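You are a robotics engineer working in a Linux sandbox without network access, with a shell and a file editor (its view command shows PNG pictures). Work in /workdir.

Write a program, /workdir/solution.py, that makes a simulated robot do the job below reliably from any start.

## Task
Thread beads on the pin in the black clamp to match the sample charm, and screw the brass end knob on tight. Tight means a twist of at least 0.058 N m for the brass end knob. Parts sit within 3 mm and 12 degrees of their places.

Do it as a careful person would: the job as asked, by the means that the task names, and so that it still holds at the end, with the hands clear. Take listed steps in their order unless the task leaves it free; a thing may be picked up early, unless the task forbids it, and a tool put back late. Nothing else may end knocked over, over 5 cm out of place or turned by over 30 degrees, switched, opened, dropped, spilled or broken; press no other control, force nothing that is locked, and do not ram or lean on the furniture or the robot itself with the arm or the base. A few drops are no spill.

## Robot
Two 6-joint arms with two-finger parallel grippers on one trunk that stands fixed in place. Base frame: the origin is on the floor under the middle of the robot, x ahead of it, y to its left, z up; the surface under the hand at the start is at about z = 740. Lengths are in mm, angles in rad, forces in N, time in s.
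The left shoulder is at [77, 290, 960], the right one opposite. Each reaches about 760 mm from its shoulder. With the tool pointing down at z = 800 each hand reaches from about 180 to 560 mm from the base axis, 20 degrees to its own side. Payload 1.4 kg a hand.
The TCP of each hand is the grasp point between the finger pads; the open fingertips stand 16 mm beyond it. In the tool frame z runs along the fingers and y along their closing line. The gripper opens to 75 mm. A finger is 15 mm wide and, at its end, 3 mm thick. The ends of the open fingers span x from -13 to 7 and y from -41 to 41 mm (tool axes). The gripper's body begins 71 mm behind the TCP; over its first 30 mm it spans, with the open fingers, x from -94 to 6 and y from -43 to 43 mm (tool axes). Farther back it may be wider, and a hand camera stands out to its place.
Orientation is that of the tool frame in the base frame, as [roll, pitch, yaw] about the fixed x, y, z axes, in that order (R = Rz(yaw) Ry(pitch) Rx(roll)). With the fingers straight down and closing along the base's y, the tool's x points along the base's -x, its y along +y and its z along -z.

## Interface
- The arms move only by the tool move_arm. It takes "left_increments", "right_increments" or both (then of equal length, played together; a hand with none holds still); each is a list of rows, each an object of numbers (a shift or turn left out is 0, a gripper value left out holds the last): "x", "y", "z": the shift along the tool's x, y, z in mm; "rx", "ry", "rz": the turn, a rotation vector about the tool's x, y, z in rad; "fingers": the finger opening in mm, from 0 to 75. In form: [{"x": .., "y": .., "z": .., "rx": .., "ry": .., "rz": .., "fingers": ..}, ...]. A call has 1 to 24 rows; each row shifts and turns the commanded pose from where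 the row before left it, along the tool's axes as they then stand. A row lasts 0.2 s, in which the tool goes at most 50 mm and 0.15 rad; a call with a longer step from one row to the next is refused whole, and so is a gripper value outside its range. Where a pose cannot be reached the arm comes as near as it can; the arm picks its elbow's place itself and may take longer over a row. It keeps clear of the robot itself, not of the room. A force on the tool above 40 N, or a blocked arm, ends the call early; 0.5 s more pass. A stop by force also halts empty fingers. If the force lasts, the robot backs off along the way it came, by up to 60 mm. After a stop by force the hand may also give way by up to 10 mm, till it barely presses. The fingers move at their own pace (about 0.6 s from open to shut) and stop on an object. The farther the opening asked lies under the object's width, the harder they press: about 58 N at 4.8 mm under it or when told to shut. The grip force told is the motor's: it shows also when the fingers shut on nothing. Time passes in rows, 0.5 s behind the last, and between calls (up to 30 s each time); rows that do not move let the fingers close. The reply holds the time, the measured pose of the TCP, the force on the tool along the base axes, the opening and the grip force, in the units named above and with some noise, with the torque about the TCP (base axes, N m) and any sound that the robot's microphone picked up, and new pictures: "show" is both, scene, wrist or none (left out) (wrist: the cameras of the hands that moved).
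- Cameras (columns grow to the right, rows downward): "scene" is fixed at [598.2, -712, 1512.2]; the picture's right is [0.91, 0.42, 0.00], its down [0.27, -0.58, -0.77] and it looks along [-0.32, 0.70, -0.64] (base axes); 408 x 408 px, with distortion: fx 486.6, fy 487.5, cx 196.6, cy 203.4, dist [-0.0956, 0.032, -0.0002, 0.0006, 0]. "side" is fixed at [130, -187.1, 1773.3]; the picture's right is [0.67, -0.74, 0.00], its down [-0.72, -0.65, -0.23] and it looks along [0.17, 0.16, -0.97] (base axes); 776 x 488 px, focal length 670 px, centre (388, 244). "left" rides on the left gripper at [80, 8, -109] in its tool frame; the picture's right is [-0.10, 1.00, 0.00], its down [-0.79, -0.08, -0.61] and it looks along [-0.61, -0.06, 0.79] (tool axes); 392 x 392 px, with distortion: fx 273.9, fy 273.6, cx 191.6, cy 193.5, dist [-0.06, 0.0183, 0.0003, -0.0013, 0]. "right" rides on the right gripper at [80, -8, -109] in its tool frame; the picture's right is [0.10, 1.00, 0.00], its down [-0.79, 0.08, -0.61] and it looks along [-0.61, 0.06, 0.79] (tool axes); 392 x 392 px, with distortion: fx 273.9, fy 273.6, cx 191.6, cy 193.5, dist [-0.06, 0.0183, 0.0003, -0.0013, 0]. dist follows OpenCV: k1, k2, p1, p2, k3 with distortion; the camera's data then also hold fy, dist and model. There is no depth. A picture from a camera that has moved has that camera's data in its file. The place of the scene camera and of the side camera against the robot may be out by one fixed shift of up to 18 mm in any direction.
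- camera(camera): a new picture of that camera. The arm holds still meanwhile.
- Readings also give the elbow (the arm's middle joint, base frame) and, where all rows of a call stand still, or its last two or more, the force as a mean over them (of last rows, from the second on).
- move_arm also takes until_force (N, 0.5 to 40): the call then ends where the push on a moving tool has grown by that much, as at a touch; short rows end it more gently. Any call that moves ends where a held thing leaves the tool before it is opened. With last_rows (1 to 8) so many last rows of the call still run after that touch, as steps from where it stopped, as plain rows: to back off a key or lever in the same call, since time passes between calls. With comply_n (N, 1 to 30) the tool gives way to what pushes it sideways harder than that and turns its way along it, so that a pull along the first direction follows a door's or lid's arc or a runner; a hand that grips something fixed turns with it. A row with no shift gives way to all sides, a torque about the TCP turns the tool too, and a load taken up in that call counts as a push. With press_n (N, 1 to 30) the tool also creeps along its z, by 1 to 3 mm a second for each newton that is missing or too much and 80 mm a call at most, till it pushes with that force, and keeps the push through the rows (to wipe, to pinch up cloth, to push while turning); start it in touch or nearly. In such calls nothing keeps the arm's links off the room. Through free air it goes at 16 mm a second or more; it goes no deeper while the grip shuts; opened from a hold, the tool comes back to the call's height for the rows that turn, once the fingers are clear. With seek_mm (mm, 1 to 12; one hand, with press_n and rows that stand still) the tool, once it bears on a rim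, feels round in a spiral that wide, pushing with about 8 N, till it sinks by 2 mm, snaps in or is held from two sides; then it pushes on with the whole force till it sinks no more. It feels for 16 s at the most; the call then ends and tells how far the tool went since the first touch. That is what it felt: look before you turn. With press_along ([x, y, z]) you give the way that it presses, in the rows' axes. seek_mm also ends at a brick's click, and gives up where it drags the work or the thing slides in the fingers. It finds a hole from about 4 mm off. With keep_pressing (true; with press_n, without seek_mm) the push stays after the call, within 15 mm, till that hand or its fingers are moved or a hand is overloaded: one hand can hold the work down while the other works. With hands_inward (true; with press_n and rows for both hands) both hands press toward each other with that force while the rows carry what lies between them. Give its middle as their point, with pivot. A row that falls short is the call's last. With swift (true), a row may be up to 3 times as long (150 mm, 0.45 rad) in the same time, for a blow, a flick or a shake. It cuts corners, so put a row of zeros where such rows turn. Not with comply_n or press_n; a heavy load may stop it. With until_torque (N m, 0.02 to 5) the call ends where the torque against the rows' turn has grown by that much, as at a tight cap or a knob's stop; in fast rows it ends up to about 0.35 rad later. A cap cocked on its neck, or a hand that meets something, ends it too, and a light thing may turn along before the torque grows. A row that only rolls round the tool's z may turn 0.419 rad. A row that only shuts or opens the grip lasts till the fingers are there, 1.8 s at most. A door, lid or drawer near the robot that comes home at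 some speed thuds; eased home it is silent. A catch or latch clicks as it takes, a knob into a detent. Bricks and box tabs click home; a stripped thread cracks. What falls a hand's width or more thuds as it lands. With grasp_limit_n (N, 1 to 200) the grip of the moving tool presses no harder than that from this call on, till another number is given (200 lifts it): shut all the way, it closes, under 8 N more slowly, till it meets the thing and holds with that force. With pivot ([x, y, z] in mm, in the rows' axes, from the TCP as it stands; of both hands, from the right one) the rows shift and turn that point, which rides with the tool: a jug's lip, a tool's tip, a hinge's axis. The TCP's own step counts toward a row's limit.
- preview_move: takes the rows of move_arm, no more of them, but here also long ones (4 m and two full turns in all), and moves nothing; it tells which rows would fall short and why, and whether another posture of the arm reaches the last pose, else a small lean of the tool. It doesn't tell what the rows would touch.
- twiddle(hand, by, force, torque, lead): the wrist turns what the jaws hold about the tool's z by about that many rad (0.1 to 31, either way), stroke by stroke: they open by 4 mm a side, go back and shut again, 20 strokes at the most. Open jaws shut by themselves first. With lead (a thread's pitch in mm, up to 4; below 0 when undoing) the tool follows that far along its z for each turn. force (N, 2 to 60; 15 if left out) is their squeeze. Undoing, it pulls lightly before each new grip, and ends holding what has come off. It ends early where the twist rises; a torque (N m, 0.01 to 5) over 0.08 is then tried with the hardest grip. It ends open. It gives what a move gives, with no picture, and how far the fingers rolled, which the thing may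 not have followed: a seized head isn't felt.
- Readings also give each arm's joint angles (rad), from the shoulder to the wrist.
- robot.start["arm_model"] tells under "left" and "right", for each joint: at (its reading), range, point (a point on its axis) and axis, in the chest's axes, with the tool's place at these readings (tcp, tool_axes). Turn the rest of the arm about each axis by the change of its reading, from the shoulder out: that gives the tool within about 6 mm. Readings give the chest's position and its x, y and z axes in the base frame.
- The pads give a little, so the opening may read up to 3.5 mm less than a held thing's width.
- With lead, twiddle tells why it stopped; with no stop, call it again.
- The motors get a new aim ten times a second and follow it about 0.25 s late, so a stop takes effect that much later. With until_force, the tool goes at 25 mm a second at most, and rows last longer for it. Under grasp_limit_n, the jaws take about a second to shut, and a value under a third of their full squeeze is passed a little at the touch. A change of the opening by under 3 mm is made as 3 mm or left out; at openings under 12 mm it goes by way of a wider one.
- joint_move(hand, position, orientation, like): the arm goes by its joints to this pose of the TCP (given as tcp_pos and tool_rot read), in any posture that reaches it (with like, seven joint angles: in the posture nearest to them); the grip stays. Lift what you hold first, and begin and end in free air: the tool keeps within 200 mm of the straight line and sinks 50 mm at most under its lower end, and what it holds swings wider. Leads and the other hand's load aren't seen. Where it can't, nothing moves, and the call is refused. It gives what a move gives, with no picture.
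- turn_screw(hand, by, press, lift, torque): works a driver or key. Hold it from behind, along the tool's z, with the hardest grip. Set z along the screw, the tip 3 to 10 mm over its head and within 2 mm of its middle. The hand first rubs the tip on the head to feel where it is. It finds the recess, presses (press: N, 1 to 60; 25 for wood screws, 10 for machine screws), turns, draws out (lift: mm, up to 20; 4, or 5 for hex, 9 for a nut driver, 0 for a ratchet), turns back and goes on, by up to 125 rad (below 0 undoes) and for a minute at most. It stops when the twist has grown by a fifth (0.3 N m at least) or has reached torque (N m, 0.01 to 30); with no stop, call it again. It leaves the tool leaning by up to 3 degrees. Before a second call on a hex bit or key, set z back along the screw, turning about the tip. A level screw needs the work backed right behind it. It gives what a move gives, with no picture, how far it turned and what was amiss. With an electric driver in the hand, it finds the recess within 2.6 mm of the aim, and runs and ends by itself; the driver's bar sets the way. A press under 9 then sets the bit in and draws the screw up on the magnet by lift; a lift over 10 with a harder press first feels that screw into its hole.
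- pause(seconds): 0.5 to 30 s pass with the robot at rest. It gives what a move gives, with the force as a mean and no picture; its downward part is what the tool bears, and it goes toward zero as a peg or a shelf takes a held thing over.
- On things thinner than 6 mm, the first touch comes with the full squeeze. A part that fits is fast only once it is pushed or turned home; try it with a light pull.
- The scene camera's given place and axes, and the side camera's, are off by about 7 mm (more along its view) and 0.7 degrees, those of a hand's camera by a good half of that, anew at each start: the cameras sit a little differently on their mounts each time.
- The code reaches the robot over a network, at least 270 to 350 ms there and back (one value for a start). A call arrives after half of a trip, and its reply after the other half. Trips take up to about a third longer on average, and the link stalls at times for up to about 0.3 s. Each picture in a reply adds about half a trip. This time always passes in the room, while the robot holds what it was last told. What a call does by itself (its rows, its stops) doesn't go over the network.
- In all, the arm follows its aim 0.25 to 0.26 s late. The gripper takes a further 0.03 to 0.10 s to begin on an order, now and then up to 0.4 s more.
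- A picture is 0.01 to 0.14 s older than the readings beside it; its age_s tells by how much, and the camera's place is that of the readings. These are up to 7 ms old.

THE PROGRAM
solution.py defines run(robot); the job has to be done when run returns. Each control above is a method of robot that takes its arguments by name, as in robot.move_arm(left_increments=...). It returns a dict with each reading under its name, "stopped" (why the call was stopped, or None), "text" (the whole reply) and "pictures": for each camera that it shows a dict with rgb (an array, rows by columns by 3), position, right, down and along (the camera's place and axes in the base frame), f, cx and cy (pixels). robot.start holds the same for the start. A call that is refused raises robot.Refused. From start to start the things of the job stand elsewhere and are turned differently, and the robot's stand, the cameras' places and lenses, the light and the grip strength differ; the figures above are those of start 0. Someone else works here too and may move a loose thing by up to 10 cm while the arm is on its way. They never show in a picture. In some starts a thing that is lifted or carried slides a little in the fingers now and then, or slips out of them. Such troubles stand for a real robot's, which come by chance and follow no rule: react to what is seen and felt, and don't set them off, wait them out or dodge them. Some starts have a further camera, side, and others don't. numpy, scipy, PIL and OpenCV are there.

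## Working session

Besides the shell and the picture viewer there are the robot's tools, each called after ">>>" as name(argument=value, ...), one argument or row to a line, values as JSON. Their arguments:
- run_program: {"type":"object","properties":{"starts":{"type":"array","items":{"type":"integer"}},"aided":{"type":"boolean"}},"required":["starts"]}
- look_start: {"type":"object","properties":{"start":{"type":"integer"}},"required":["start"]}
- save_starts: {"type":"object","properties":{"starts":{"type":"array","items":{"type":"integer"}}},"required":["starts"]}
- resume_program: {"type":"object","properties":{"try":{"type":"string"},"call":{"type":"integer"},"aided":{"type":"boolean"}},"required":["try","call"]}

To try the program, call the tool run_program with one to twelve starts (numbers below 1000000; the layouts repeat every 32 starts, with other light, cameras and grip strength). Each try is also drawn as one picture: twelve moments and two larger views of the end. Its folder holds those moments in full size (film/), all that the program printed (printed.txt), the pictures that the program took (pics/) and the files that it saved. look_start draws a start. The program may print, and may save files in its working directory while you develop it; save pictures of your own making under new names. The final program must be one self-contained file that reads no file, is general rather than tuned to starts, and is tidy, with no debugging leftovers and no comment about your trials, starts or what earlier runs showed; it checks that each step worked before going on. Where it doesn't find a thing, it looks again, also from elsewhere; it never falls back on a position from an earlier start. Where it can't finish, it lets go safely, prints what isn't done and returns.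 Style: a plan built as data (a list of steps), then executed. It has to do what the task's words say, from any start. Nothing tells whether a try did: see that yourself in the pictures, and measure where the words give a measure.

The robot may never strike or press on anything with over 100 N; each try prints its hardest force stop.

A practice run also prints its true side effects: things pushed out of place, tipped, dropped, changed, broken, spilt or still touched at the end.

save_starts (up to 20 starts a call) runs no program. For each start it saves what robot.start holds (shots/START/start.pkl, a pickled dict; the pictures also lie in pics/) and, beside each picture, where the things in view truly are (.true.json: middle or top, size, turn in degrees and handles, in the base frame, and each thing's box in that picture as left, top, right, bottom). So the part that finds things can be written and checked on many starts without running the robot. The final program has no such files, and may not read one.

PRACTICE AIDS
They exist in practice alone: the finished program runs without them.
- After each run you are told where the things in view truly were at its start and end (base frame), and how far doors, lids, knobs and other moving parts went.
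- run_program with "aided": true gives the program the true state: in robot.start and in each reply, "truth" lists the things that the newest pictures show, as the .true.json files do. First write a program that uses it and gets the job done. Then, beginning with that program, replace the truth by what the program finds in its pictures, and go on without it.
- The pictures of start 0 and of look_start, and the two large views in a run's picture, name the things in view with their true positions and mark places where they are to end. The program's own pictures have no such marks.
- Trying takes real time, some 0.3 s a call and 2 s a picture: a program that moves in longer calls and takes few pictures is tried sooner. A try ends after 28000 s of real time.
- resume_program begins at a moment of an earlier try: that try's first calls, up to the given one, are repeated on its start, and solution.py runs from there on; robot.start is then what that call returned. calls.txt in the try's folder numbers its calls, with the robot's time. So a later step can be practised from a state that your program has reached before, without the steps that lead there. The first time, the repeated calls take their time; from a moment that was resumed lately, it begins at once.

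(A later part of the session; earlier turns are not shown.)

```bash
cd /workdir; cat src/a_head.py src/b_geom.py src/c_arm.py
```

```text
"""Thread beads on the clamped pin to match the sample charm and screw the end knob on tight.

Lengths are in mm, angles in rad, forces in N. Poses are true poses in the base frame:
each arm's readings are corrected by errors that it learns from its own camera.
"""
import itertools
from dataclasses import dataclass, field
from functools import cached_property, lru_cache

import cv2
import numpy as np
from scipy.ndimage import map_coordinates
from scipy.optimize import least_squares
from scipy.spatial import ConvexHull
from scipy.spatial.transform import Rotation

deg = np.radians
UP = np.array([0.0, 0.0, 1.0])


class Trouble(Exception):
    """A step could not be done, or its check failed."""


# ---------------------------------------------------------------- the things of the job

TABLE = 740.0
BOARD = TABLE + 8           # top of a bead board
COLLAR = TABLE + 43         # where the first bead rests on the pin
PIN_TIP = TABLE + 160
SAMPLE_TOP = TABLE + 171
HOLE = 2.25                 # radius of a bead's hole
WORK_AREA = np.array([[130.0, -420.0], [740.0, 420.0]])


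def ball(radius, low, high):
    heights = radius * np.sin(np.linspace(np.arcsin(low / radius), np.arcsin(high / radius), 13))
    return np.column_stack([np.sqrt(radius ** 2 - heights ** 2), heights])


@dataclass(frozen=True, eq=False)
class Shape:
    name: str
    width: float
    below: float                # from the middle down to the foot
    above: float
    profile: np.ndarray = None  # radius and height of a turned shape; None for the cube

    def reach(self, cosines):
        """How far a turned shape reaches from its middle in directions with these cosines to its axis."""
        known = np.sin(deg(np.arange(-90, 91, 2)))
        return np.interp(cosines, known, (np.column_stack([np.sqrt(1 - known ** 2), known]) @ self.profile.T).max(1))

    @cached_property
    def corners(self):
        """Points whose hull is the upright shape."""
        if self.profile is None:
            signs = np.array(list(itertools.product((-1, 1), repeat=3)))
            return np.vstack([signs * (self.below - 1 + 0.9 * np.eye(3)[k]) for k in range(3)])
        return np.array([(r * np.cos(a), r * np.sin(a), z)
                         for r, z in self.profile for a in deg(np.arange(0, 360, 12))])


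ROUND = Shape("round", 21, 9.5, 9.5, ball(10.35, -9.5, 9.5))
CUBE = Shape("cube", 16, 8, 8)
BARREL = Shape("barrel", 15, 11, 11, np.array([(7.2 - 2.3 * z * z, 10.8 * z) for z in np.linspace(-1, 1, 7)]))
KNOB = Shape("knob", 17, 8.3, 8.5, np.array([(3.6, -8.35), (5.5, -7.4), (7, -5.9), (8.2, -4), (8.6, -2.1), (8.6, 2.2),
                                             (8.2, 4), (7, 5.8), (5.2, 7.3), (3, 8.25), (0, 8.45)]))
BEAD_SHAPES = (ROUND, CUBE, BARREL)


# ---------------------------------------------------------------- the arms' geometry

SIDES = {"left": 1.0, "right": -1.0}
LINKS = (((0, 0, 0), 2), ((20, 0, 0), 1), ((0, 0, 264), 1), ((245, 0, 60), 1),
         ((0, 0, -74), 0), ((0, 0, 0), 2))     # offset to each joint, and its axis
WRIST_TO_TCP = np.array([44.0, 0.0, 166.3])
FINGERS_DOWN = np.diag([-1.0, 1.0, -1.0])
LOWEST = np.array([-2.583, -1.536, -1.03, -3.107, -1.536, -2.059])
HIGHEST = np.array([2.583, 2.059, 1.483, -0.035, 1.536, 2.059])
BEAM_FRONT, BEAM_TOP = 160.0, 852.0             # the platform that carries the arms


def unit(vectors):
    return vectors / np.linalg.norm(vectors, axis=-1, keepdims=True)


def wrap(angle, period=2 * np.pi):
    return (angle + period / 2) % period - period / 2


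def turn(axis, angle):
    """Rotation matrices about the x, y or z axis (0, 1, 2)."""
    matrix = np.zeros(np.shape(angle) + (3, 3))
    i, j = (axis + 1) % 3, (axis + 2) % 3
    matrix[..., axis, axis] = 1
    matrix[..., i, i] = matrix[..., j, j] = np.cos(angle)
    matrix[..., j, i] = np.sin(angle)
    matrix[..., i, j] = -np.sin(angle)
    return matrix


def aim(yaw, pitch):
    """Tool axes with a level closing line, the fingers leaning by pitch toward yaw."""
    return turn(2, yaw) @ turn(1, -np.asarray(pitch)) @ FINGERS_DOWN


def shoulder(side):
    return np.array([60.0, 300.0 * side, 960.0])


def chain(side, joints):
    """The places of the six joints, and the TCP's place and axes."""
    place, axes, places = shoulder(side), np.eye(3), []
    for (offset, axis), angle in zip(LINKS, np.moveaxis(joints, -1, 0)):
        place = place + axes @ np.array(offset, float)
        axes = axes @ turn(axis, angle)
        places.append(place)
    axes = axes @ FINGERS_DOWN
    return places, place + axes @ WRIST_TO_TCP, axes


def forward(side, joints):
    return chain(side, joints)[1:]


def inverse(side, place, axes):
    """Joint angles for TCP poses; NaN where a pose is too far."""
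    wrist = place - axes @ WRIST_TO_TCP - shoulder(side)
    swing = np.arctan2(wrist[..., 1], wrist[..., 0])
    rest = turn(2, -swing) @ axes @ FINGERS_DOWN
    nod = np.arctan2(rest[..., 0, 2], rest[..., 2, 2])
    out = np.hypot(wrist[..., 0], wrist[..., 1]) - 20 + 74 * np.sin(nod)
    up = wrist[..., 2] + 74 * np.cos(nod)
    upper, lower = 264.0, np.hypot(245, 60)
    cosine = (out ** 2 + up ** 2 - upper ** 2 - lower ** 2) / (2 * upper * lower)
    bend = np.arccos(np.where(np.abs(cosine) <= 1, cosine, np.nan))
    lean = np.arctan2(out, up) - np.arctan2(lower * np.sin(bend), upper + lower * np.cos(bend))
    elbow = bend - np.arctan2(245, 60)
    return np.stack([swing, lean, elbow, nod - lean - elbow,
                     -np.arcsin(np.clip(rest[..., 1, 2], -1, 1)),
                     np.arctan2(rest[..., 1, 0], rest[..., 1, 1])], -1)


def sag(joints):
    """How much farther than their motors the arm's weight turns the links."""
    lean, elbow, nod, tilt = np.moveaxis(joints[..., 1:5], -1, 0)
    out = 0.264 * np.sin(lean) + 0.252 * np.cos(lean + elbow - 0.24) - 0.37
    none = np.zeros_like(out)
    return deg(np.stack([none, 1.82 * out, none + 0.3, -0.86 * np.sin(lean + elbow + nod), -0.57 * np.sin(tilt), none], -1))


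def joint_room(joints):
    """The least angle left to a joint's limit; below zero where out of reach."""
    return np.nan_to_num(np.minimum(joints - LOWEST, HIGHEST - joints).min(-1), nan=-1.0)


def box(xs, ys, zs):
    return np.array(list(itertools.product(xs, ys, zs)), float)


@lru_cache(None)
def hand_pieces(opening):
    """The hand as convex pieces, each given by its corners in tool axes; the fingers first."""
    tip = [(7, 3, 16), (-6, 3, 16), (7, 14, -30), (-55, 20, -30)]
    root = [(7, 14, -30), (-55, 20, -30), (7, 33, -60), (-96, 33, -50), (7, 33, -71), (-96, 33, -71)]
    fingers = [np.array([(x, side * (opening / 2 + y), z) for x, thick, z in piece for y in (0, thick)])
               for piece in (tip, root) for side in (-1, 1)]
    return fingers + [box((-94, 7), (-45, 45), (-101, -58)),       # rails
                      box((-96, -10), (-34, 34), (-150, -101)),    # motor
                      box((-120, 10), (-60, 60), (-215, -150)),    # wrist
                      box((-10, 102), (-22, 22), (-140, -102))]    # camera on its stick


# ---------------------------------------------------------------- moving an arm

FRICTION = deg([0.33, 1.05, 1.05, 0.8, 0.8, 0.75])   # by this much a moving joint trails its aim
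JERK = deg([0.08, 0.2, 0.5, 0.2, 0.2, 0.2])          # scatter of a joint's smallest steps
PLAY = deg([0.14, 0.05, 0.04, 0.03, 0.15, 0.10])     # slack between motor and link
WIDE = 75.0


class Arm:
    """One arm, driven in joint space, with its friction fed forward."""

    def __init__(self, robot, name):
        self.robot, self.name, self.side = robot, name, SIDES[name]
        self.errors = np.zeros(15)   # joint offsets, base shift, camera turn, camera shift
        self.table_tint = None
        self.opening = WIDE
        self.play = np.zeros(6)
        self.joints = self.command = self.read_joints(robot.start)
        self.reply = robot.start
        self.camera_place = np.array([80.0, 7.7 * self.side, -109.0])
        self.camera_axes = turn(2, deg(90 + 5.57 * self.side)) @ turn(0, deg(-37.68))

    def read_joints(self, reply):
        axes = Rotation.from_euler("xyz", reply[f"{self.name}_tool_rot"]).as_matrix()
        return inverse(self.side, np.array(reply[f"{self.name}_tcp_pos"], float), axes)

    def reading(self, key):
        return self.reply[f"{self.name}_{key}"]

    def pose(self, joints=None):
        """The true TCP pose at these joint readings, or now."""
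        joints = self.joints + self.play if joints is None else joints
        place, axes = forward(self.side, joints + sag(joints) + self.errors[:6])
        return place + self.errors[6:9], axes

    def point(self, held, joints=None):
        """Where a point given in tool axes truly is."""
        place, axes = self.pose(joints)
        return place + axes @ held

    def solve(self, point, axes, held=np.zeros(3)):
        """Joint readings that bring the tool point held to point."""
        joints = inverse(self.side, point - axes @ held - self.errors[6:9], axes) - self.errors[:6]
        return joints - sag(joints)

    def mount(self):
        """The camera's true place and axes in the tool frame."""
        twist = Rotation.from_rotvec(self.errors[9:12] - deg([0.4, 0, 0])).as_matrix()
        return self.camera_place + self.errors[12:], self.camera_axes @ twist

    def camera(self, joints=None):
        place, axes = self.pose(joints)
        offset, twist = self.mount()
        return place + axes @ offset, axes @ twist

    def take(self, reply, via=None):
        """Note a reply's readings; via is a waypoint passed shortly before the end."""
        joints = self.read_joints(reply)
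        for before, after in itertools.pairwise([self.joints, joints] if via is None else [self.joints, via, joints]):
            moved = np.sign(after - before) * np.maximum(np.abs(after - before) - deg(0.1), 0)
            self.play = np.clip(self.play - moved, -PLAY, PLAY)
        self.joints, self.reply = joints, reply

    def jump(self, joints):
        """Go by the robot's own joint move, which also tells us its aim anew."""
        place, axes = forward(self.side, joints)
        self.take(self.robot.joint_move(hand=self.name, position=place.tolist(),
                                        orientation=Rotation.from_matrix(axes).as_euler("xyz").tolist()))
        self.command = np.array(joints)

    def rows(self, waypoints, step):
        """The rows that lead the aim through joint waypoints, at most step mm each."""
        rows = []
        for goal in waypoints:
            goal = np.clip(goal, LOWEST + 0.005, HIGHEST - 0.005)
            places, axes = forward(self.side, np.linspace(self.command, goal, 9))
            far = np.linalg.norm(np.diff(places, axis=0), axis=1).max() / step
            turned = Rotation.from_matrix(axes[:-1].swapaxes(1, 2) @ axes[1:]).magnitude().max() / 0.13
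            count = max(1, int(np.ceil(8 * max(far, turned))))
            places, axes = forward(self.side, np.linspace(self.command, goal, count + 1))
            for i in range(count):
                shift = (places[i + 1] - places[i]) @ axes[i]
                twist = Rotation.from_matrix(axes[i].T @ axes[i + 1]).as_rotvec()
                rows.append(dict(zip(("x", "y", "z", "rx", "ry", "rz"), [*shift.tolist(), *twist.tolist()])))
            self.command = goal
        return rows

    def send(self, rows, via=None, **options):
        for first in range(0, len(rows), 24):
            reply = self.robot.move_arm(**{f"{self.name}_increments": rows[first:first + 24]}, **options)
            if reply["stopped"] or first + 24 >= len(rows):
                self.take(reply, via)
            if reply["stopped"]:
                self.jump(self.joints)
                raise Trouble(f"the {self.name} arm was stopped: {reply['stopped']}")
        if np.abs(self.command - self.joints).max() > deg(7):
            self.jump(self.joints)
            raise Trouble(f"the {self.name} arm did not get where it was sent")

    def follow(self, path, step=35.0, bias=0.0, lead=FRICTION, **options):
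        """Run along joint waypoints, each joint led by its friction while it moves."""
        path = np.vstack([self.joints, path])
        aims = []
        for start, goal in itertools.pairwise(path):
            ahead = lead * np.clip((goal - start) / deg(0.25), -1, 1) + bias
            aims.append(goal + ahead)
        rows = self.rows(aims, step) + [{}, {}]
        self.send(rows, via=path[-2] if len(path) > 3 else None, **options)

    def line(self, point, axes, held=np.zeros(3), step=20.0):
        """Carry the tool point held to point along a straight line."""
        start = self.point(held)
        count = int(np.linalg.norm(point - start) / step) + 1
        now = self.pose()[1]
        twist = Rotation.from_matrix(now.T @ axes).as_rotvec()
        shares = np.linspace(0, 1, count + 1)[1:, None]
        path = self.solve(start + shares * (point - start),
                          now @ Rotation.from_rotvec(shares * twist).as_matrix(), held)
        if joint_room(path).min() < 0:
            raise Trouble(f"the {self.name} arm cannot reach there")
        self.follow(path, step * 1.5)

    def slopes(self, held):
        """How the tool point held moves with each joint: 3 by 6, mm per rad."""
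        return (self.point(held, self.joints + 1e-4 * np.eye(6)) - self.point(held, self.joints)).T / 1e-4

    def settle(self, point, held=np.zeros(3), within=(1.0, 1.0, 1.0), tries=6):
        """Creep up to point by as few joints as will do, for a joint that sticks does not stray.

        within is the error allowed along x, y and z, or a matrix that maps an error to its share of what is allowed.
        """
        scale = np.diag(1 / np.array(within)) if np.ndim(within) == 1 else within
        last = np.zeros(6)
        for _ in range(tries):
            miss = scale @ (point - self.point(held))
            if np.linalg.norm(miss) < 1:
                return True
            step = fewest_joints(scale @ self.slopes(held), miss)
            way = np.sign(step)
            strain = np.where(way * last > 0, way * (self.command - self.joints), 0)
            goal = self.joints + step + way * np.clip(strain, 0.9 * FRICTION, 2.2 * FRICTION)
            self.send(self.rows(np.linspace(self.command, goal, 3)[1:], 20) + [{}, {}])
            last = way
        return np.linalg.norm(scale @ (point - self.point(held))) < 1

    def sink(self, depth, held):
        """Lower the tool point held by the shoulder alone, which keeps the other joints stuck where they are."""
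        goal = self.joints.copy()
        goal[1] += -depth / self.slopes(held)[2, 1] + np.sign(depth) * FRICTION[1]
        self.send(self.rows([goal], 5) + [{}, {}])

    def relax(self):
        """Take the strain off the joints without moving."""
        self.send(self.rows([self.joints], 30) + [{}])

    def fingers(self, opening, force=None):
        """Open or shut the grip; returns the opening that it gets to."""
        options = {} if force is None else {"grasp_limit_n": force}
        self.send(self.rows([self.joints], 30) + [{"fingers": opening}], **options)
        self.opening = opening or self.reading("width")
        return self.reading("width")

    def look(self):
        return View(self, self.robot.camera(camera=self.name)["pictures"][self.name])


def fewest_joints(slopes, miss):
    """The joint step that best makes up miss, given each moving joint's jerk."""
    best, least = None, np.inf
    for count in (1, 2, 3):
        for chosen in map(list, itertools.combinations(range(5), count)):
            part = slopes[:, chosen]
            angles = np.linalg.solve(part.T @ part + np.eye(count) / deg(2.5) ** 2, part.T @ miss)
            cost = (np.sum((miss - part @ angles) ** 2) + np.sum((part * JERK[chosen]) ** 2) * 0.5
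                    + np.sum((angles / deg(2.5)) ** 2))
            if cost < least:
                best, least = np.zeros(6), cost
                best[chosen] = angles
    return best
```

```bash
cd /workdir; cat src/d_view.py src/e_world.py
```

```text
# ---------------------------------------------------------------- pictures

COLOURS = ("red", "teal", "blue", "gold", "cream")


def through_lens(lens, local):
    """Pixels of points given in a camera's axes."""
    depth = np.maximum(local[..., 2], 1.0)
    x, y = np.clip(local[..., 0] / depth, -2, 2), np.clip(local[..., 1] / depth, -2, 2)
    k1, k2, p1, p2, k3 = lens.get("dist", np.zeros(5))
    r = x * x + y * y
    gain = 1 + r * (k1 + r * (k2 + r * k3))
    return np.stack([lens["cx"] + lens["f"] * (x * gain + 2 * p1 * x * y + p2 * (r + 2 * x * x)),
                     lens["cy"] + lens.get("fy", lens["f"]) * (y * gain + p1 * (r + 2 * y * y) + 2 * p2 * x * y)], -1)


def sample(image, pixels, outside=None):
    """An image's values at pixels, between grid points too."""
    if image.ndim == 3:
        return np.stack([sample(image[..., k], pixels, outside) for k in range(image.shape[2])], -1)
    edge = {"mode": "nearest"} if outside is None else {"cval": outside}
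    return map_coordinates(image, [pixels[..., 1], pixels[..., 0]], order=1, output=np.float32, **edge)


def fill_hull(image, pixels, value):
    hull = cv2.convexHull(np.round(pixels * 8).astype(np.int32))
    cv2.fillConvexPoly(image, hull, value, shift=3)


def disc(radius):
    return cv2.getStructuringElement(cv2.MORPH_ELLIPSE, (2 * radius + 1, 2 * radius + 1))


@dataclass(eq=False)
class Blob:
    """A patch of one colour that may be a part."""
    view: "View"
    colour: str
    pixel: np.ndarray
    hull: np.ndarray
    on_board: bool
    yellowness: float

    @property
    def height(self):
        return (BOARD if self.on_board else TABLE) + 9

    @cached_property
    def bearing(self):
        return self.view.bearings(self.pixel[None])[0]

    def place(self):
        return self.view.on_level(self.pixel[None], self.height)[0]

    def size(self):
        """The diameter, in mm, of a disc that looks as large."""
        far = np.linalg.norm(self.place() - self.view.camera()[0])
        return 2 * np.sqrt(cv2.contourArea(self.hull) / np.pi * self.bearing[2] ** 3) * far / self.view.lens["f"]


class View:
    """A hand camera's picture. Colours are log ratios to the table's, which shade does not change."""

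    def __init__(self, arm, picture):
        self.arm, self.lens, self.opening = arm, picture, arm.opening
        self.rgb = np.asarray(picture["rgb"], np.float32)
        given = np.column_stack([picture[k] for k in ("right", "down", "along")])
        axes = Rotation.from_matrix(given).as_matrix() @ arm.camera_axes.T
        self.joints = inverse(arm.side, picture["position"] - axes @ arm.camera_place, axes) + arm.play

    def camera(self):
        return self.arm.camera(self.joints)

    def project(self, points):
        place, axes = self.camera()
        return through_lens(self.lens, (points - place) @ axes)

    def bearings(self, pixels):
        """Unit directions of pixels, in the camera's axes."""
        lens = self.lens
        matrix = np.array([[lens["f"], 0, lens["cx"]], [0, lens.get("fy", lens["f"]), lens["cy"]], [0, 0, 1]])
        flat = cv2.undistortPoints(np.asarray(pixels, float).reshape(-1, 1, 2), matrix,
                                   np.array(lens.get("dist", np.zeros(5)), float))[:, 0]
        return unit(np.column_stack([flat, np.ones(len(flat))]))

    def rays(self, pixels):
        return self.bearings(pixels) @ self.camera()[1].T

    def on_level(self, pixels, height):
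        """Where pixels' rays meet a level plane."""
        place, rays = self.camera()[0], self.rays(pixels)
        return place + rays * ((height - place[2]) / np.minimum(rays[:, 2], -0.02))[:, None]

    def hand_mask(self, margin, other=None):
        """Pixels that the camera's own hand covers, or nearly; or the other arm's, as it stands now."""
        mask = np.zeros(self.rgb.shape[:2], np.uint8)
        place, axes = other.pose() if other else self.arm.pose(self.joints)
        for piece in hand_pieces(round((other or self).opening))[:5]:
            between = piece[:, None] + np.linspace(0, 1, 4)[:, None, None, None] * (piece - piece[:, None])
            fill_hull(mask, self.project(place + between.reshape(-1, 3) @ axes.T), 1)
        return cv2.dilate(mask, disc(margin)) > 0

    @cached_property
    def free(self):
        return ~self.hand_mask(4)

    @cached_property
    def open(self):
        return ~self.hand_mask(1)

    @cached_property
    def slopes(self):
        """Slopes along columns and rows of the brightness and of two colour differences, over the brightness."""
        smooth = cv2.GaussianBlur(self.rgb, (0, 0), 0.7)
        planes = smooth @ np.array([[0.33, 1.5, 0], [0.34, -1.5, -1.5], [0.33, 0, 1.5]], np.float32)
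        bright = cv2.GaussianBlur(planes[..., 0], (0, 0), 5)[..., None] + 25
        return np.dstack(np.gradient(planes, axis=(1, 0))) / bright

    @cached_property
    def light(self):
        return cv2.GaussianBlur(self.rgb, (0, 0), 0.7).max(2)

    @cached_property
    def raw_tint(self):
        logs = np.log(cv2.GaussianBlur(self.rgb, (0, 0), 0.9) + 4)
        return logs[..., ::2] - logs[..., 1:2]

    @cached_property
    def masks(self):
        """Which pixels have which colour."""
        red, blue = np.moveaxis(self.raw_tint - self.arm.table_tint, -1, 0)
        table = (red > -0.12) & (red < 0.05) & (np.abs(blue) < 0.16) & (self.light > 35) & self.free
        bright = np.median(self.light[table]) if table.any() else 150.0
        lit = self.light > 0.14 * bright
        masks = {"red": (red > 0.58) & (blue > -0.3),
                 "teal": (red < -0.2) & (blue < 0.3),
                 "blue": (blue > 0.3) & (red < 0.1) & (blue > 0.3 + red),
                 "gold": (blue < -0.2) & (blue < -0.08 - 1.25 * red),
                 "cream": (red > 0.055) & (red < 0.22) & (blue > -0.14) & (blue < 0.13) & (self.light > 0.3 * bright),
                 "board": (red > 0.22) & (red < 0.58) & (blue < 0.05) & (blue > -0.08 - 1.25 * red)}
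        masks = {name: mask & lit for name, mask in masks.items()}
        return {**masks, "table": table, "black": (self.light < 0.42 * bright) & (red > -0.02) & (red < 0.2) & (blue > 0)}

    @cached_property
    def blobs(self):
        """The bead-sized patches of colour that lie whole on the table or a board."""
        found = []
        for colour in COLOURS:
            mask = self.masks[colour].astype(np.uint8)
            if colour in ("gold", "cream"):
                mask = cv2.morphologyEx(cv2.morphologyEx(mask, cv2.MORPH_CLOSE, disc(1)), cv2.MORPH_OPEN, disc(2))
            for contour in cv2.findContours(mask, cv2.RETR_EXTERNAL, cv2.CHAIN_APPROX_SIMPLE)[0]:
                blob = self.blob(colour, cv2.convexHull(contour)) if 20 < cv2.contourArea(contour) < 4000 else None
                if blob and 10 < blob.size() < 30 and in_work_area(blob.place()):
                    found.append(blob)
        return found

    def blob(self, colour, hull):
        moments = cv2.moments(hull)
        inside = cv2.fillConvexPoly(np.zeros(self.light.shape, np.uint8), hull, 1)
        near = cv2.dilate(inside, disc(3)) > 0
        ring = (cv2.dilate(inside, disc(6)) > 0) & ~near & self.free
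        length, width = sorted(cv2.minAreaRect(hull)[1], reverse=True)
        cut = near[[0, -1]].any() or near[:, [0, -1]].any() or not self.open[inside > 0].all()
        if cut or length > 2.1 * width + 2 or ring.sum() < 10:
            return None
        table, board = self.masks["table"][ring].mean(), self.masks["board"][ring].mean()
        if table + board < 0.62:
            return None
        yellowness = self.arm.table_tint[1] - np.percentile(self.raw_tint[inside > 0, 1], 25)
        return Blob(self, colour, np.array([moments["m10"], moments["m01"]]) / moments["m00"], hull,
                    board > 0.55 * table, yellowness)


def in_work_area(points):
    return ((points[..., :2] > WORK_AREA[0]) & (points[..., :2] < WORK_AREA[1])).all(-1)


def table_tint(views):
    """The table's colour to this camera: the commonest in the middle of the work area."""
    grid = box(np.arange(280, 600, 8), np.arange(-220, 220, 8), [TABLE])
    tints = []
    for view in views:
        pixels = view.project(grid)
        seen = sample(view.free & (view.light > 50) & (view.light < 250), pixels, 0) > 0.9
        tints.append(sample(view.raw_tint, pixels[seen]))
    tints = np.vstack(tints)
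    greenest = tints[tints[:, 0] < np.percentile(tints[:, 0], 70)]
    return np.median(greenest, axis=0)


# ---------------------------------------------------------------- learning the arms' errors

TIP_MARKS = np.array([[5.6, -39.0, 12.6], [5.6, 39.0, 12.6]])   # the open fingertips' ends, as seen
ERROR_SPREAD = np.r_[deg([0.5, 0.6, 0.6, 2.5, 1.5, 2.0]), [12, 8, 8], deg([0.6] * 3), [4, 4, 4]]


def fingertips(views):
    """Pixels of the two open fingertips, from pictures in which only the fingers stand still."""
    arm = views[0].arm
    brightest = np.sort([view.rgb[..., 1] for view in views], axis=0)[-2]
    tips = []
    for column, row in through_lens(views[0].lens, (TIP_MARKS - arm.camera_place) @ arm.camera_axes).astype(int):
        patch = brightest[row - 24:row + 30, column - 30:column + 30]
        dark, light = np.percentile(patch, 3), np.percentile(patch, 65)
        cover = np.clip((light - patch) / (light - dark) * 1.6 - 0.3, 0, 1)
        _, labels = cv2.connectedComponents((cover > 0.5).astype(np.uint8))
        cover *= cv2.dilate((labels == np.bincount(labels[-1], cover[-1] > 0.5).argmax()).astype(np.uint8), disc(2))
        above = np.cumsum(cover.sum(1))
        cover *= np.clip((60 - above) / np.maximum(cover.sum(1), 1e-3) + 1, 0, 1)[:, None]
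        rows, columns = np.indices(cover.shape)
        tips.append([column - 30 + np.average(columns, weights=cover), row - 24 + np.average(rows, weights=cover)])
    return np.array(tips)


def calibrate(arms, views, wanted, widths=(40, 30, 20, 14, 10, 7, 5)):
    """Choose the arms' errors so that all pictures agree on where the parts and the fingertips are."""
    own = {arm: [view for view in views if view.arm is arm] for arm in arms}
    blobs = {arm: [blob for view in own[arm] for blob in view.blobs if wanted(blob)] for arm in arms}
    tips = {arm: fingertips([view for view in own[arm] if view.opening == WIDE]) for arm in arms}
    every = [blob for arm in arms for blob in blobs[arm]]
    pairs = np.array([(i, j) for (i, a), (j, b) in itertools.combinations(enumerate(every), 2)
                      if a.colour == b.colour and a.view is not b.view]).reshape(-1, 2)
    if len(pairs) < 20:
        raise Trouble("too few beads are in sight")
    joints = {arm: np.array([blob.view.joints for blob in blobs[arm]]).reshape(-1, 6) for arm in arms}
    bearings = {arm: np.array([blob.bearing for blob in blobs[arm]]).reshape(-1, 3) for arm in arms}
    heights = np.array([blob.height for blob in every])
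    middle = {arm: inverse(arm.side, np.array([380, 150 * arm.side, 850]), aim(0, 0)) for arm in arms}

    def places(errors):
        starts, rays = [], []
        for arm, part in zip(arms, errors.reshape(len(arms), -1)):
            arm.errors = part
            place, axes = arm.camera(joints[arm])
            starts.append(place)
            rays.append(np.einsum("nij,nj->ni", axes, bearings[arm]))
        starts, rays = np.vstack(starts), np.vstack(rays)
        far = (heights - starts[:, 2]) / rays[:, 2]
        return (starts + far[:, None] * rays)[:, :2], far / -rays[:, 2] / 450

    def misfit(errors, chosen, weights):
        spots = places(errors)[0]
        terms = [((spots[chosen[:, 0]] - spots[chosen[:, 1]]) * weights[:, None]).ravel()]
        for arm in arms:
            place, axes = arm.mount()
            terms += [arm.errors / ERROR_SPREAD,
                      (arm.pose(middle[arm])[0] - forward(arm.side, middle[arm])[0]) / 5,
                      (through_lens(own[arm][0].lens, (TIP_MARKS - place) @ axes) - tips[arm]).ravel() / 0.4]
        return np.concatenate(terms)

    errors = np.concatenate([arm.errors for arm in arms])
    for width in widths:
        spots, blur = places(errors)
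        apart = np.linalg.norm(spots[pairs[:, 0]] - spots[pairs[:, 1]], axis=1)
        scatter = np.hypot(blur[pairs[:, 0]], blur[pairs[:, 1]])
        kept = apart < 3 * width
        weights = 1 / (1 + (apart / width) ** 2) / np.hypot(scatter, width / 4) / 2
        errors = least_squares(misfit, errors, args=(pairs[kept], weights[kept]), max_nfev=2,
                               x_scale=np.tile(ERROR_SPREAD, len(arms))).x
    places(errors)




# ---------------------------------------------------------------- where things are

BOARD_HALF = np.array([52.0, 76.0])
PEGS = box((-24, 24), (-48, 0, 48), [0])[:, :2]
HAND_BALLS = ((-8, 0, -4, 40), (-45, 0, -60, 70), (-45, 0, -115, 80), (-50, 0, -185, 90), (70, 0, -120, 55))
SIGHT_LINE = turn(1, deg(-23)) @ UP     # in tool axes, from the camera past the fingertips


@dataclass(eq=False)
class Part:
    """A loose bead or the knob."""
    colour: str
    middle: np.ndarray
    size: float = 0.0            # as it looks from afar
    yellowness: float = 0.0
    shape: Shape = None          # known once it has been seen from close by
    axes: np.ndarray = None      # the third runs along the hole


def upright(spots, heights):
    """Points at each of the heights over each spot."""
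    spots = np.asarray(spots, float)[..., None, :2]
    return np.concatenate(np.broadcast_arrays(spots[..., :1], spots[..., 1:], np.reshape(heights, (-1, 1))), -1)


def votes(views, images, points):
    """The mean, over the views that see them, of what the images show at each row of points."""
    total, count = 0.0, 0.0
    for view, image in zip(views, images):
        pixels = view.project(points)
        seen = sample(view.free, pixels, 0)
        total = total + (sample(image, pixels, 0) * seen).sum(-1)
        count = count + seen.sum(-1)
    return total / (count + points.shape[-2])


def best_column(views, signs, around=None):
    """The spot that the views agree on best, and how well. A sign is an image per view and the heights at which it shows."""
    spot = WORK_AREA.mean(0) if around is None else around
    spans = [(np.ptp(WORK_AREA, axis=0) / 2, 5.0)] if around is None else []
    for span, step in spans + [((8, 8), 1.0)]:
        spots = spot + box(np.arange(-span[0], span[0], step), np.arange(-span[1], span[1], step), [0])[:, :2]
        score = 1.0
        for images, heights in signs:
            blurred = [cv2.GaussianBlur(image.astype(np.float32), (0, 0), 1 + 0.3 * step) for image in images]
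            score = score * votes(views, blurred, upright(spots, heights))
        spot = spots[score.argmax()]
    return spot, score.max()


def thin_lines(view):
    """Where a picture shows a thin line that is darker than both its sides."""
    logs = np.log(cv2.GaussianBlur(view.rgb[..., 2], (0, 0), 0.7) + 10)
    return np.clip(cv2.morphologyEx(logs, cv2.MORPH_BLACKHAT, disc(4)) / 0.5, 0, 1)


def bead_colours(view):
    """Where a picture shows bead colours in patches as wide as a bead."""
    mask = np.any([view.masks[colour] for colour in COLOURS], axis=0).astype(np.uint8)
    wide = cv2.dilate(cv2.morphologyEx(mask, cv2.MORPH_OPEN, np.ones((31, 31), np.uint8)), disc(6))
    return cv2.morphologyEx(cv2.morphologyEx(mask & ~wide, cv2.MORPH_CLOSE, disc(2)), cv2.MORPH_OPEN, disc(3))


@lru_cache(None)
def hand_faces(opening):
    return [np.unique(ConvexHull(piece).equations.round(4), axis=0) for piece in hand_pieces(opening)]


class World:
    """What stands on the table, and how far an arm keeps from it."""

    def __init__(self, arms):
        self.arms = arms
        self.pin = self.sample = None
        self.boards, self.parts = [], []

    def find_fixtures(self, views):
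        black = [cv2.dilate((view.masks["black"] & view.free).astype(np.uint8), disc(4)) for view in views]
        self.pin, pin_score = best_column(views, [([thin_lines(view) for view in views], np.linspace(COLLAR + 15, PIN_TIP - 8, 5)),
                                                  (black, [TABLE + 18])], self.pin)
        self.sample, sample_score = best_column(views, [([bead_colours(view) for view in views],
                                                         np.linspace(COLLAR, PIN_TIP - 20, 5))], self.sample)
        self.scores = pin_score, sample_score
        if pin_score < 0.12:
            raise Trouble("the pin in its clamp is not in sight")
        if sample_score < 0.3:
            raise Trouble("the sample charm is not in sight")

    def find_boards(self, views):
        step = 2.0
        xs, ys = (np.arange(*span, step) for span in WORK_AREA.T)
        cells = box(xs, ys, [BOARD])[:, None]
        wood = votes(views, [view.masks["board"] for view in views], cells)
        table = votes(views, [view.masks["table"] for view in views], cells)
        mask = ((wood > 0.15) & (wood > table)).reshape(len(xs), len(ys)).astype(np.uint8)
        mask = cv2.morphologyEx(cv2.morphologyEx(mask, cv2.MORPH_CLOSE, disc(3)), cv2.MORPH_OPEN, disc(3))
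        self.boards = []
        for contour in cv2.findContours(mask, cv2.RETR_EXTERNAL, cv2.CHAIN_APPROX_SIMPLE)[0]:
            corners = cv2.boxPoints(cv2.minAreaRect(contour))[:, ::-1] * step + WORK_AREA[0]
            short, long = sorted(np.diff(corners[:3], axis=0), key=np.linalg.norm)
            if np.abs(np.linalg.norm([short, long], axis=1) - 2 * BOARD_HALF).max() < 25:
                self.boards.append((corners.mean(0), unit(np.array([short, long]))))

    def floor(self, points, margin=0.0):
        """The height of the table or the board under points; above everything while nothing is known."""
        height = np.full(points.shape[:-1], TABLE if self.pin is not None else SAMPLE_TOP + 25)
        for middle, axes in self.boards:
            height[(np.abs((points[..., :2] - middle) @ axes.T) < BOARD_HALF + margin).all(-1)] = BOARD
        return height

    def is_loose(self, blob):
        """Whether a blob is neither a bit of the clamp nor of a charm."""
        place, camera = blob.place(), blob.view.camera()[0]
        if (np.abs(place[:2] - self.pin) < (26, 56)).all() or np.linalg.norm(place[:2] - self.sample) < 36:
            return False
        heights = np.arange(TABLE + 15, SAMPLE_TOP, 6)
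        columns = upright(self.sample, heights) - camera
        return np.linalg.norm(np.cross(columns, unit(place - camera)), axis=1).min() > 17

    def find_parts(self, views):
        """Gather the blobs that several views agree on."""
        blobs = [blob for view in views for blob in view.blobs if self.is_loose(blob)]
        places = np.array([blob.place() for blob in blobs]).reshape(-1, 3)
        colours = np.array([blob.colour for blob in blobs])
        apart = np.linalg.norm(places[:, None, :2] - places[:, :2], axis=-1)
        alike, left = (apart < 10) & (colours[:, None] == colours), np.ones(len(blobs), bool)
        self.parts = []
        while (alike & left)[left].sum(1).max(initial=0) >= 2:
            first = ((alike & left).sum(1) * left).argmax()
            group = np.flatnonzero(alike[first] & left)
            self.parts.append(Part(colours[first], np.median(places[group], axis=0),
                                   np.median([blobs[i].size() for i in group]),
                                   np.median([blobs[i].yellowness for i in group])))
            self.parts[-1].count = len(group)
            left &= ~(apart[first] < np.where(colours == colours[first], 24, 14))

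    def obstacles(self, arm, without):
        """Balls (x, y, z, radius) that cover the things, with the room that each needs."""
        groups = [(box([BEAM_FRONT - 12], np.arange(-400, 401, 20), [BEAM_TOP - 12]), 24)]
        if self.pin is not None:
            groups += [(box(self.pin[0] + np.r_[-10, 10], self.pin[1] + np.r_[-16, 0, 16], [TABLE + 22]), 20),
                       (box(self.pin[:1], self.pin[1] + np.r_[-36, 36], [TABLE]), 17),
                       (upright(self.sample, np.linspace(TABLE + 20, SAMPLE_TOP - 9, 10)), 22),
                       (upright(self.sample + 22 * turn(2, deg(np.arange(0, 360, 45)))[:, :2, 0], [TABLE + 6, TABLE + 22]), 23)]
            if "pin" not in without:
                groups.append((upright(self.pin, np.linspace(COLLAR, PIN_TIP + 2, 9)), 19))
        groups += [(part.middle, 14) for part in self.parts if part not in without]
        groups += [(upright(middle + PEGS @ axes, [BOARD + 3]), 6) for middle, axes in self.boards]
        for other in self.arms:
            if other is not arm:
                groups += [(np.linspace(*chain(other.side, other.joints)[0][2:4], 5), 80)]
                groups += [(other.point(np.array(middle)), radius) for *middle, radius in HAND_BALLS]
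        return np.vstack([np.pad(np.reshape(points, (-1, 3)), ((0, 0), (0, 1)), constant_values=radius)
                          for points, radius in groups])

    def clearance(self, arm, joints, opening=None, without=(), graze=False):
        """The room to spare round the arm at each row of joint readings; below zero it is too near something.

        With graze, fingertips that just clear the ground count as clear.
        """
        opening = round(arm.opening if opening is None else opening)
        balls = self.obstacles(arm, without)
        links, tcp, axes = chain(arm.side, joints + sag(joints) + arm.errors[:6])
        tcp = tcp + arm.errors[6:9]
        local = (balls[:, :3] - tcp[:, None]) @ axes
        room = [((local @ faces[:, :3].T + faces[:, 3]).max(-1) - balls[:, 3]).min(-1) for faces in hand_faces(opening)]
        for start, end in itertools.pairwise(links[2:5]):
            for point in np.linspace(start, end, 4)[1:] + arm.errors[6:9]:
                room.append((np.linalg.norm(balls[:, :3] - point[:, None], axis=-1) - balls[:, 3]).min(-1) - 50)
        corners = np.vstack(hand_pieces(opening))
        points = tcp[:, None] + corners @ axes.swapaxes(1, 2)
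        ground = np.maximum((points[..., 0] < BEAM_FRONT + 5) * (BEAM_TOP + 5), self.floor(points, 4))
        over = points[..., 2] - ground - np.where(corners[:, 2] > 0, 0, 4)
        room.append(np.where(graze & (corners[:, 2] > 0) & (over > 0.5), np.inf, over).min(-1))
        return np.min(room, axis=0)

    def is_clear(self, arm, start, goal, ends, without):
        """Whether the joints can go straight from start to goal; more room is asked far from the ends."""
        far = np.linalg.norm(np.diff(forward(arm.side, np.linspace(start, goal, 5))[0], axis=0), axis=1).sum()
        path = np.linspace(start, goal, int(far / 10 + np.abs(goal - start).max() / 0.08) + 2)
        away = np.linalg.norm(arm.pose(path)[0][:, None] - ends[:, :3], axis=-1)
        needed = np.minimum((ends[:, 3] + 0.2 * away).min(1), 14)
        return (self.clearance(arm, path, without=without) >= needed).all()

    def route(self, arm, goal, without=()):
        """Joint waypoints from where the arm is to goal that keep clear of everything."""
        pair = np.array([arm.joints, goal])
        ends = np.column_stack([arm.pose(pair)[0], np.minimum(self.clearance(arm, pair, without=without), 2) - 2])
        if self.is_clear(arm, *pair, ends, without):
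            return pair[1:]
        random = np.random.default_rng(0)
        exits = []
        for joints in pair:
            place, axes = arm.pose(joints)
            shifts = random.normal(size=(90, 3)) * 0.35 + UP
            shifts *= random.uniform(20, 230, (90, 1))
            tips = Rotation.from_rotvec(np.outer(random.normal(0.1, 0.2, 90), np.cross(place - shoulder(arm.side), UP) / 450))
            options = arm.solve(place + shifts, tips.as_matrix() @ axes)
            options = options[joint_room(options) > 0.05]
            options = options[self.clearance(arm, options, without=without) > 14] if len(options) else options
            exits.append([joints] + [via for via in options if self.is_clear(arm, joints, via, ends, without)])
        paths = [np.array([pair[0], out, back, pair[1]]) for out, back in itertools.product(*exits)]
        paths.sort(key=lambda path: np.linalg.norm(np.diff(path, axis=0) * (4, 4, 3, 2, 2, 1), axis=1).sum())
        for path in paths[:60] + paths[60::max(1, len(paths) // 150)]:
            if self.is_clear(arm, path[1], path[2], ends, without):
                return np.array([b for a, b in itertools.pairwise(path) if np.any(a != b)])
        raise Trouble(f"the {arm.name} arm has no clear way")

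    def in_sight(self, arm, joints, target):
        """For rows of joint readings: whether nothing stands between the camera and target."""
        balls = self.obstacles(arm, ())
        balls = balls[np.linalg.norm(balls[:, :3] - target, axis=1) > balls[:, 3]]
        line = target + np.linspace(0.06, 1, 25)[:, None, None] * (arm.camera(joints)[0] - target)
        return (np.linalg.norm(line[..., None, :] - balls[:, :3], axis=-1) > balls[:, 3]).all((0, 2))

    def viewpoint(self, arm, target, yaw, pitch, distance, aside=0.0, leeway=deg(75)):
        """Joint readings for a look at target, as near to the wish as reach and room allow, and how far from it they are.

        aside rolls the hand out of the level; leeway is how far the yaw may differ.
        """
        changes = box(np.linspace(-leeway, leeway, 13), deg(np.arange(-30, 61, 6)), np.arange(0, 260, 20))
        cost = np.linalg.norm(changes / (leeway / 3, deg(15), 50), axis=1)
        yaws, pitches, distances = (changes + (yaw, pitch, distance)).T
        axes = aim(yaws, pitches) @ turn(0, aside)
        held = arm.mount()[0] * (1, 0, 1) + np.outer(distances, SIGHT_LINE)
        options = arm.solve(target - np.einsum("nij,nj->ni", axes, held), axes)
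        if self.sample is not None and target[2] > COLLAR and np.linalg.norm(target[:2] - self.sample) > 30:
            behind = (self.sample - target[:2]) @ turn(2, yaws)[:, :2, :2]
            cost = cost + 2 * ((behind[:, 0] > 0) & (np.abs(behind[:, 1]) < 40))
        order = np.argsort(cost)
        order = order[joint_room(options[order]) > deg(3)]
        for first in range(0, len(order), 100):
            some = order[first:first + 100]
            good = (self.clearance(arm, options[some]) > 12) & self.in_sight(arm, options[some], target)
            if good.any():
                return options[some[good][0]], cost[some[good][0]]
        return None, np.inf


def heading(arm, point):
    """The yaw of the line from the arm's shoulder to point."""
    return np.arctan2(point[1] - shoulder(arm.side)[1], point[0] - shoulder(arm.side)[0])
```

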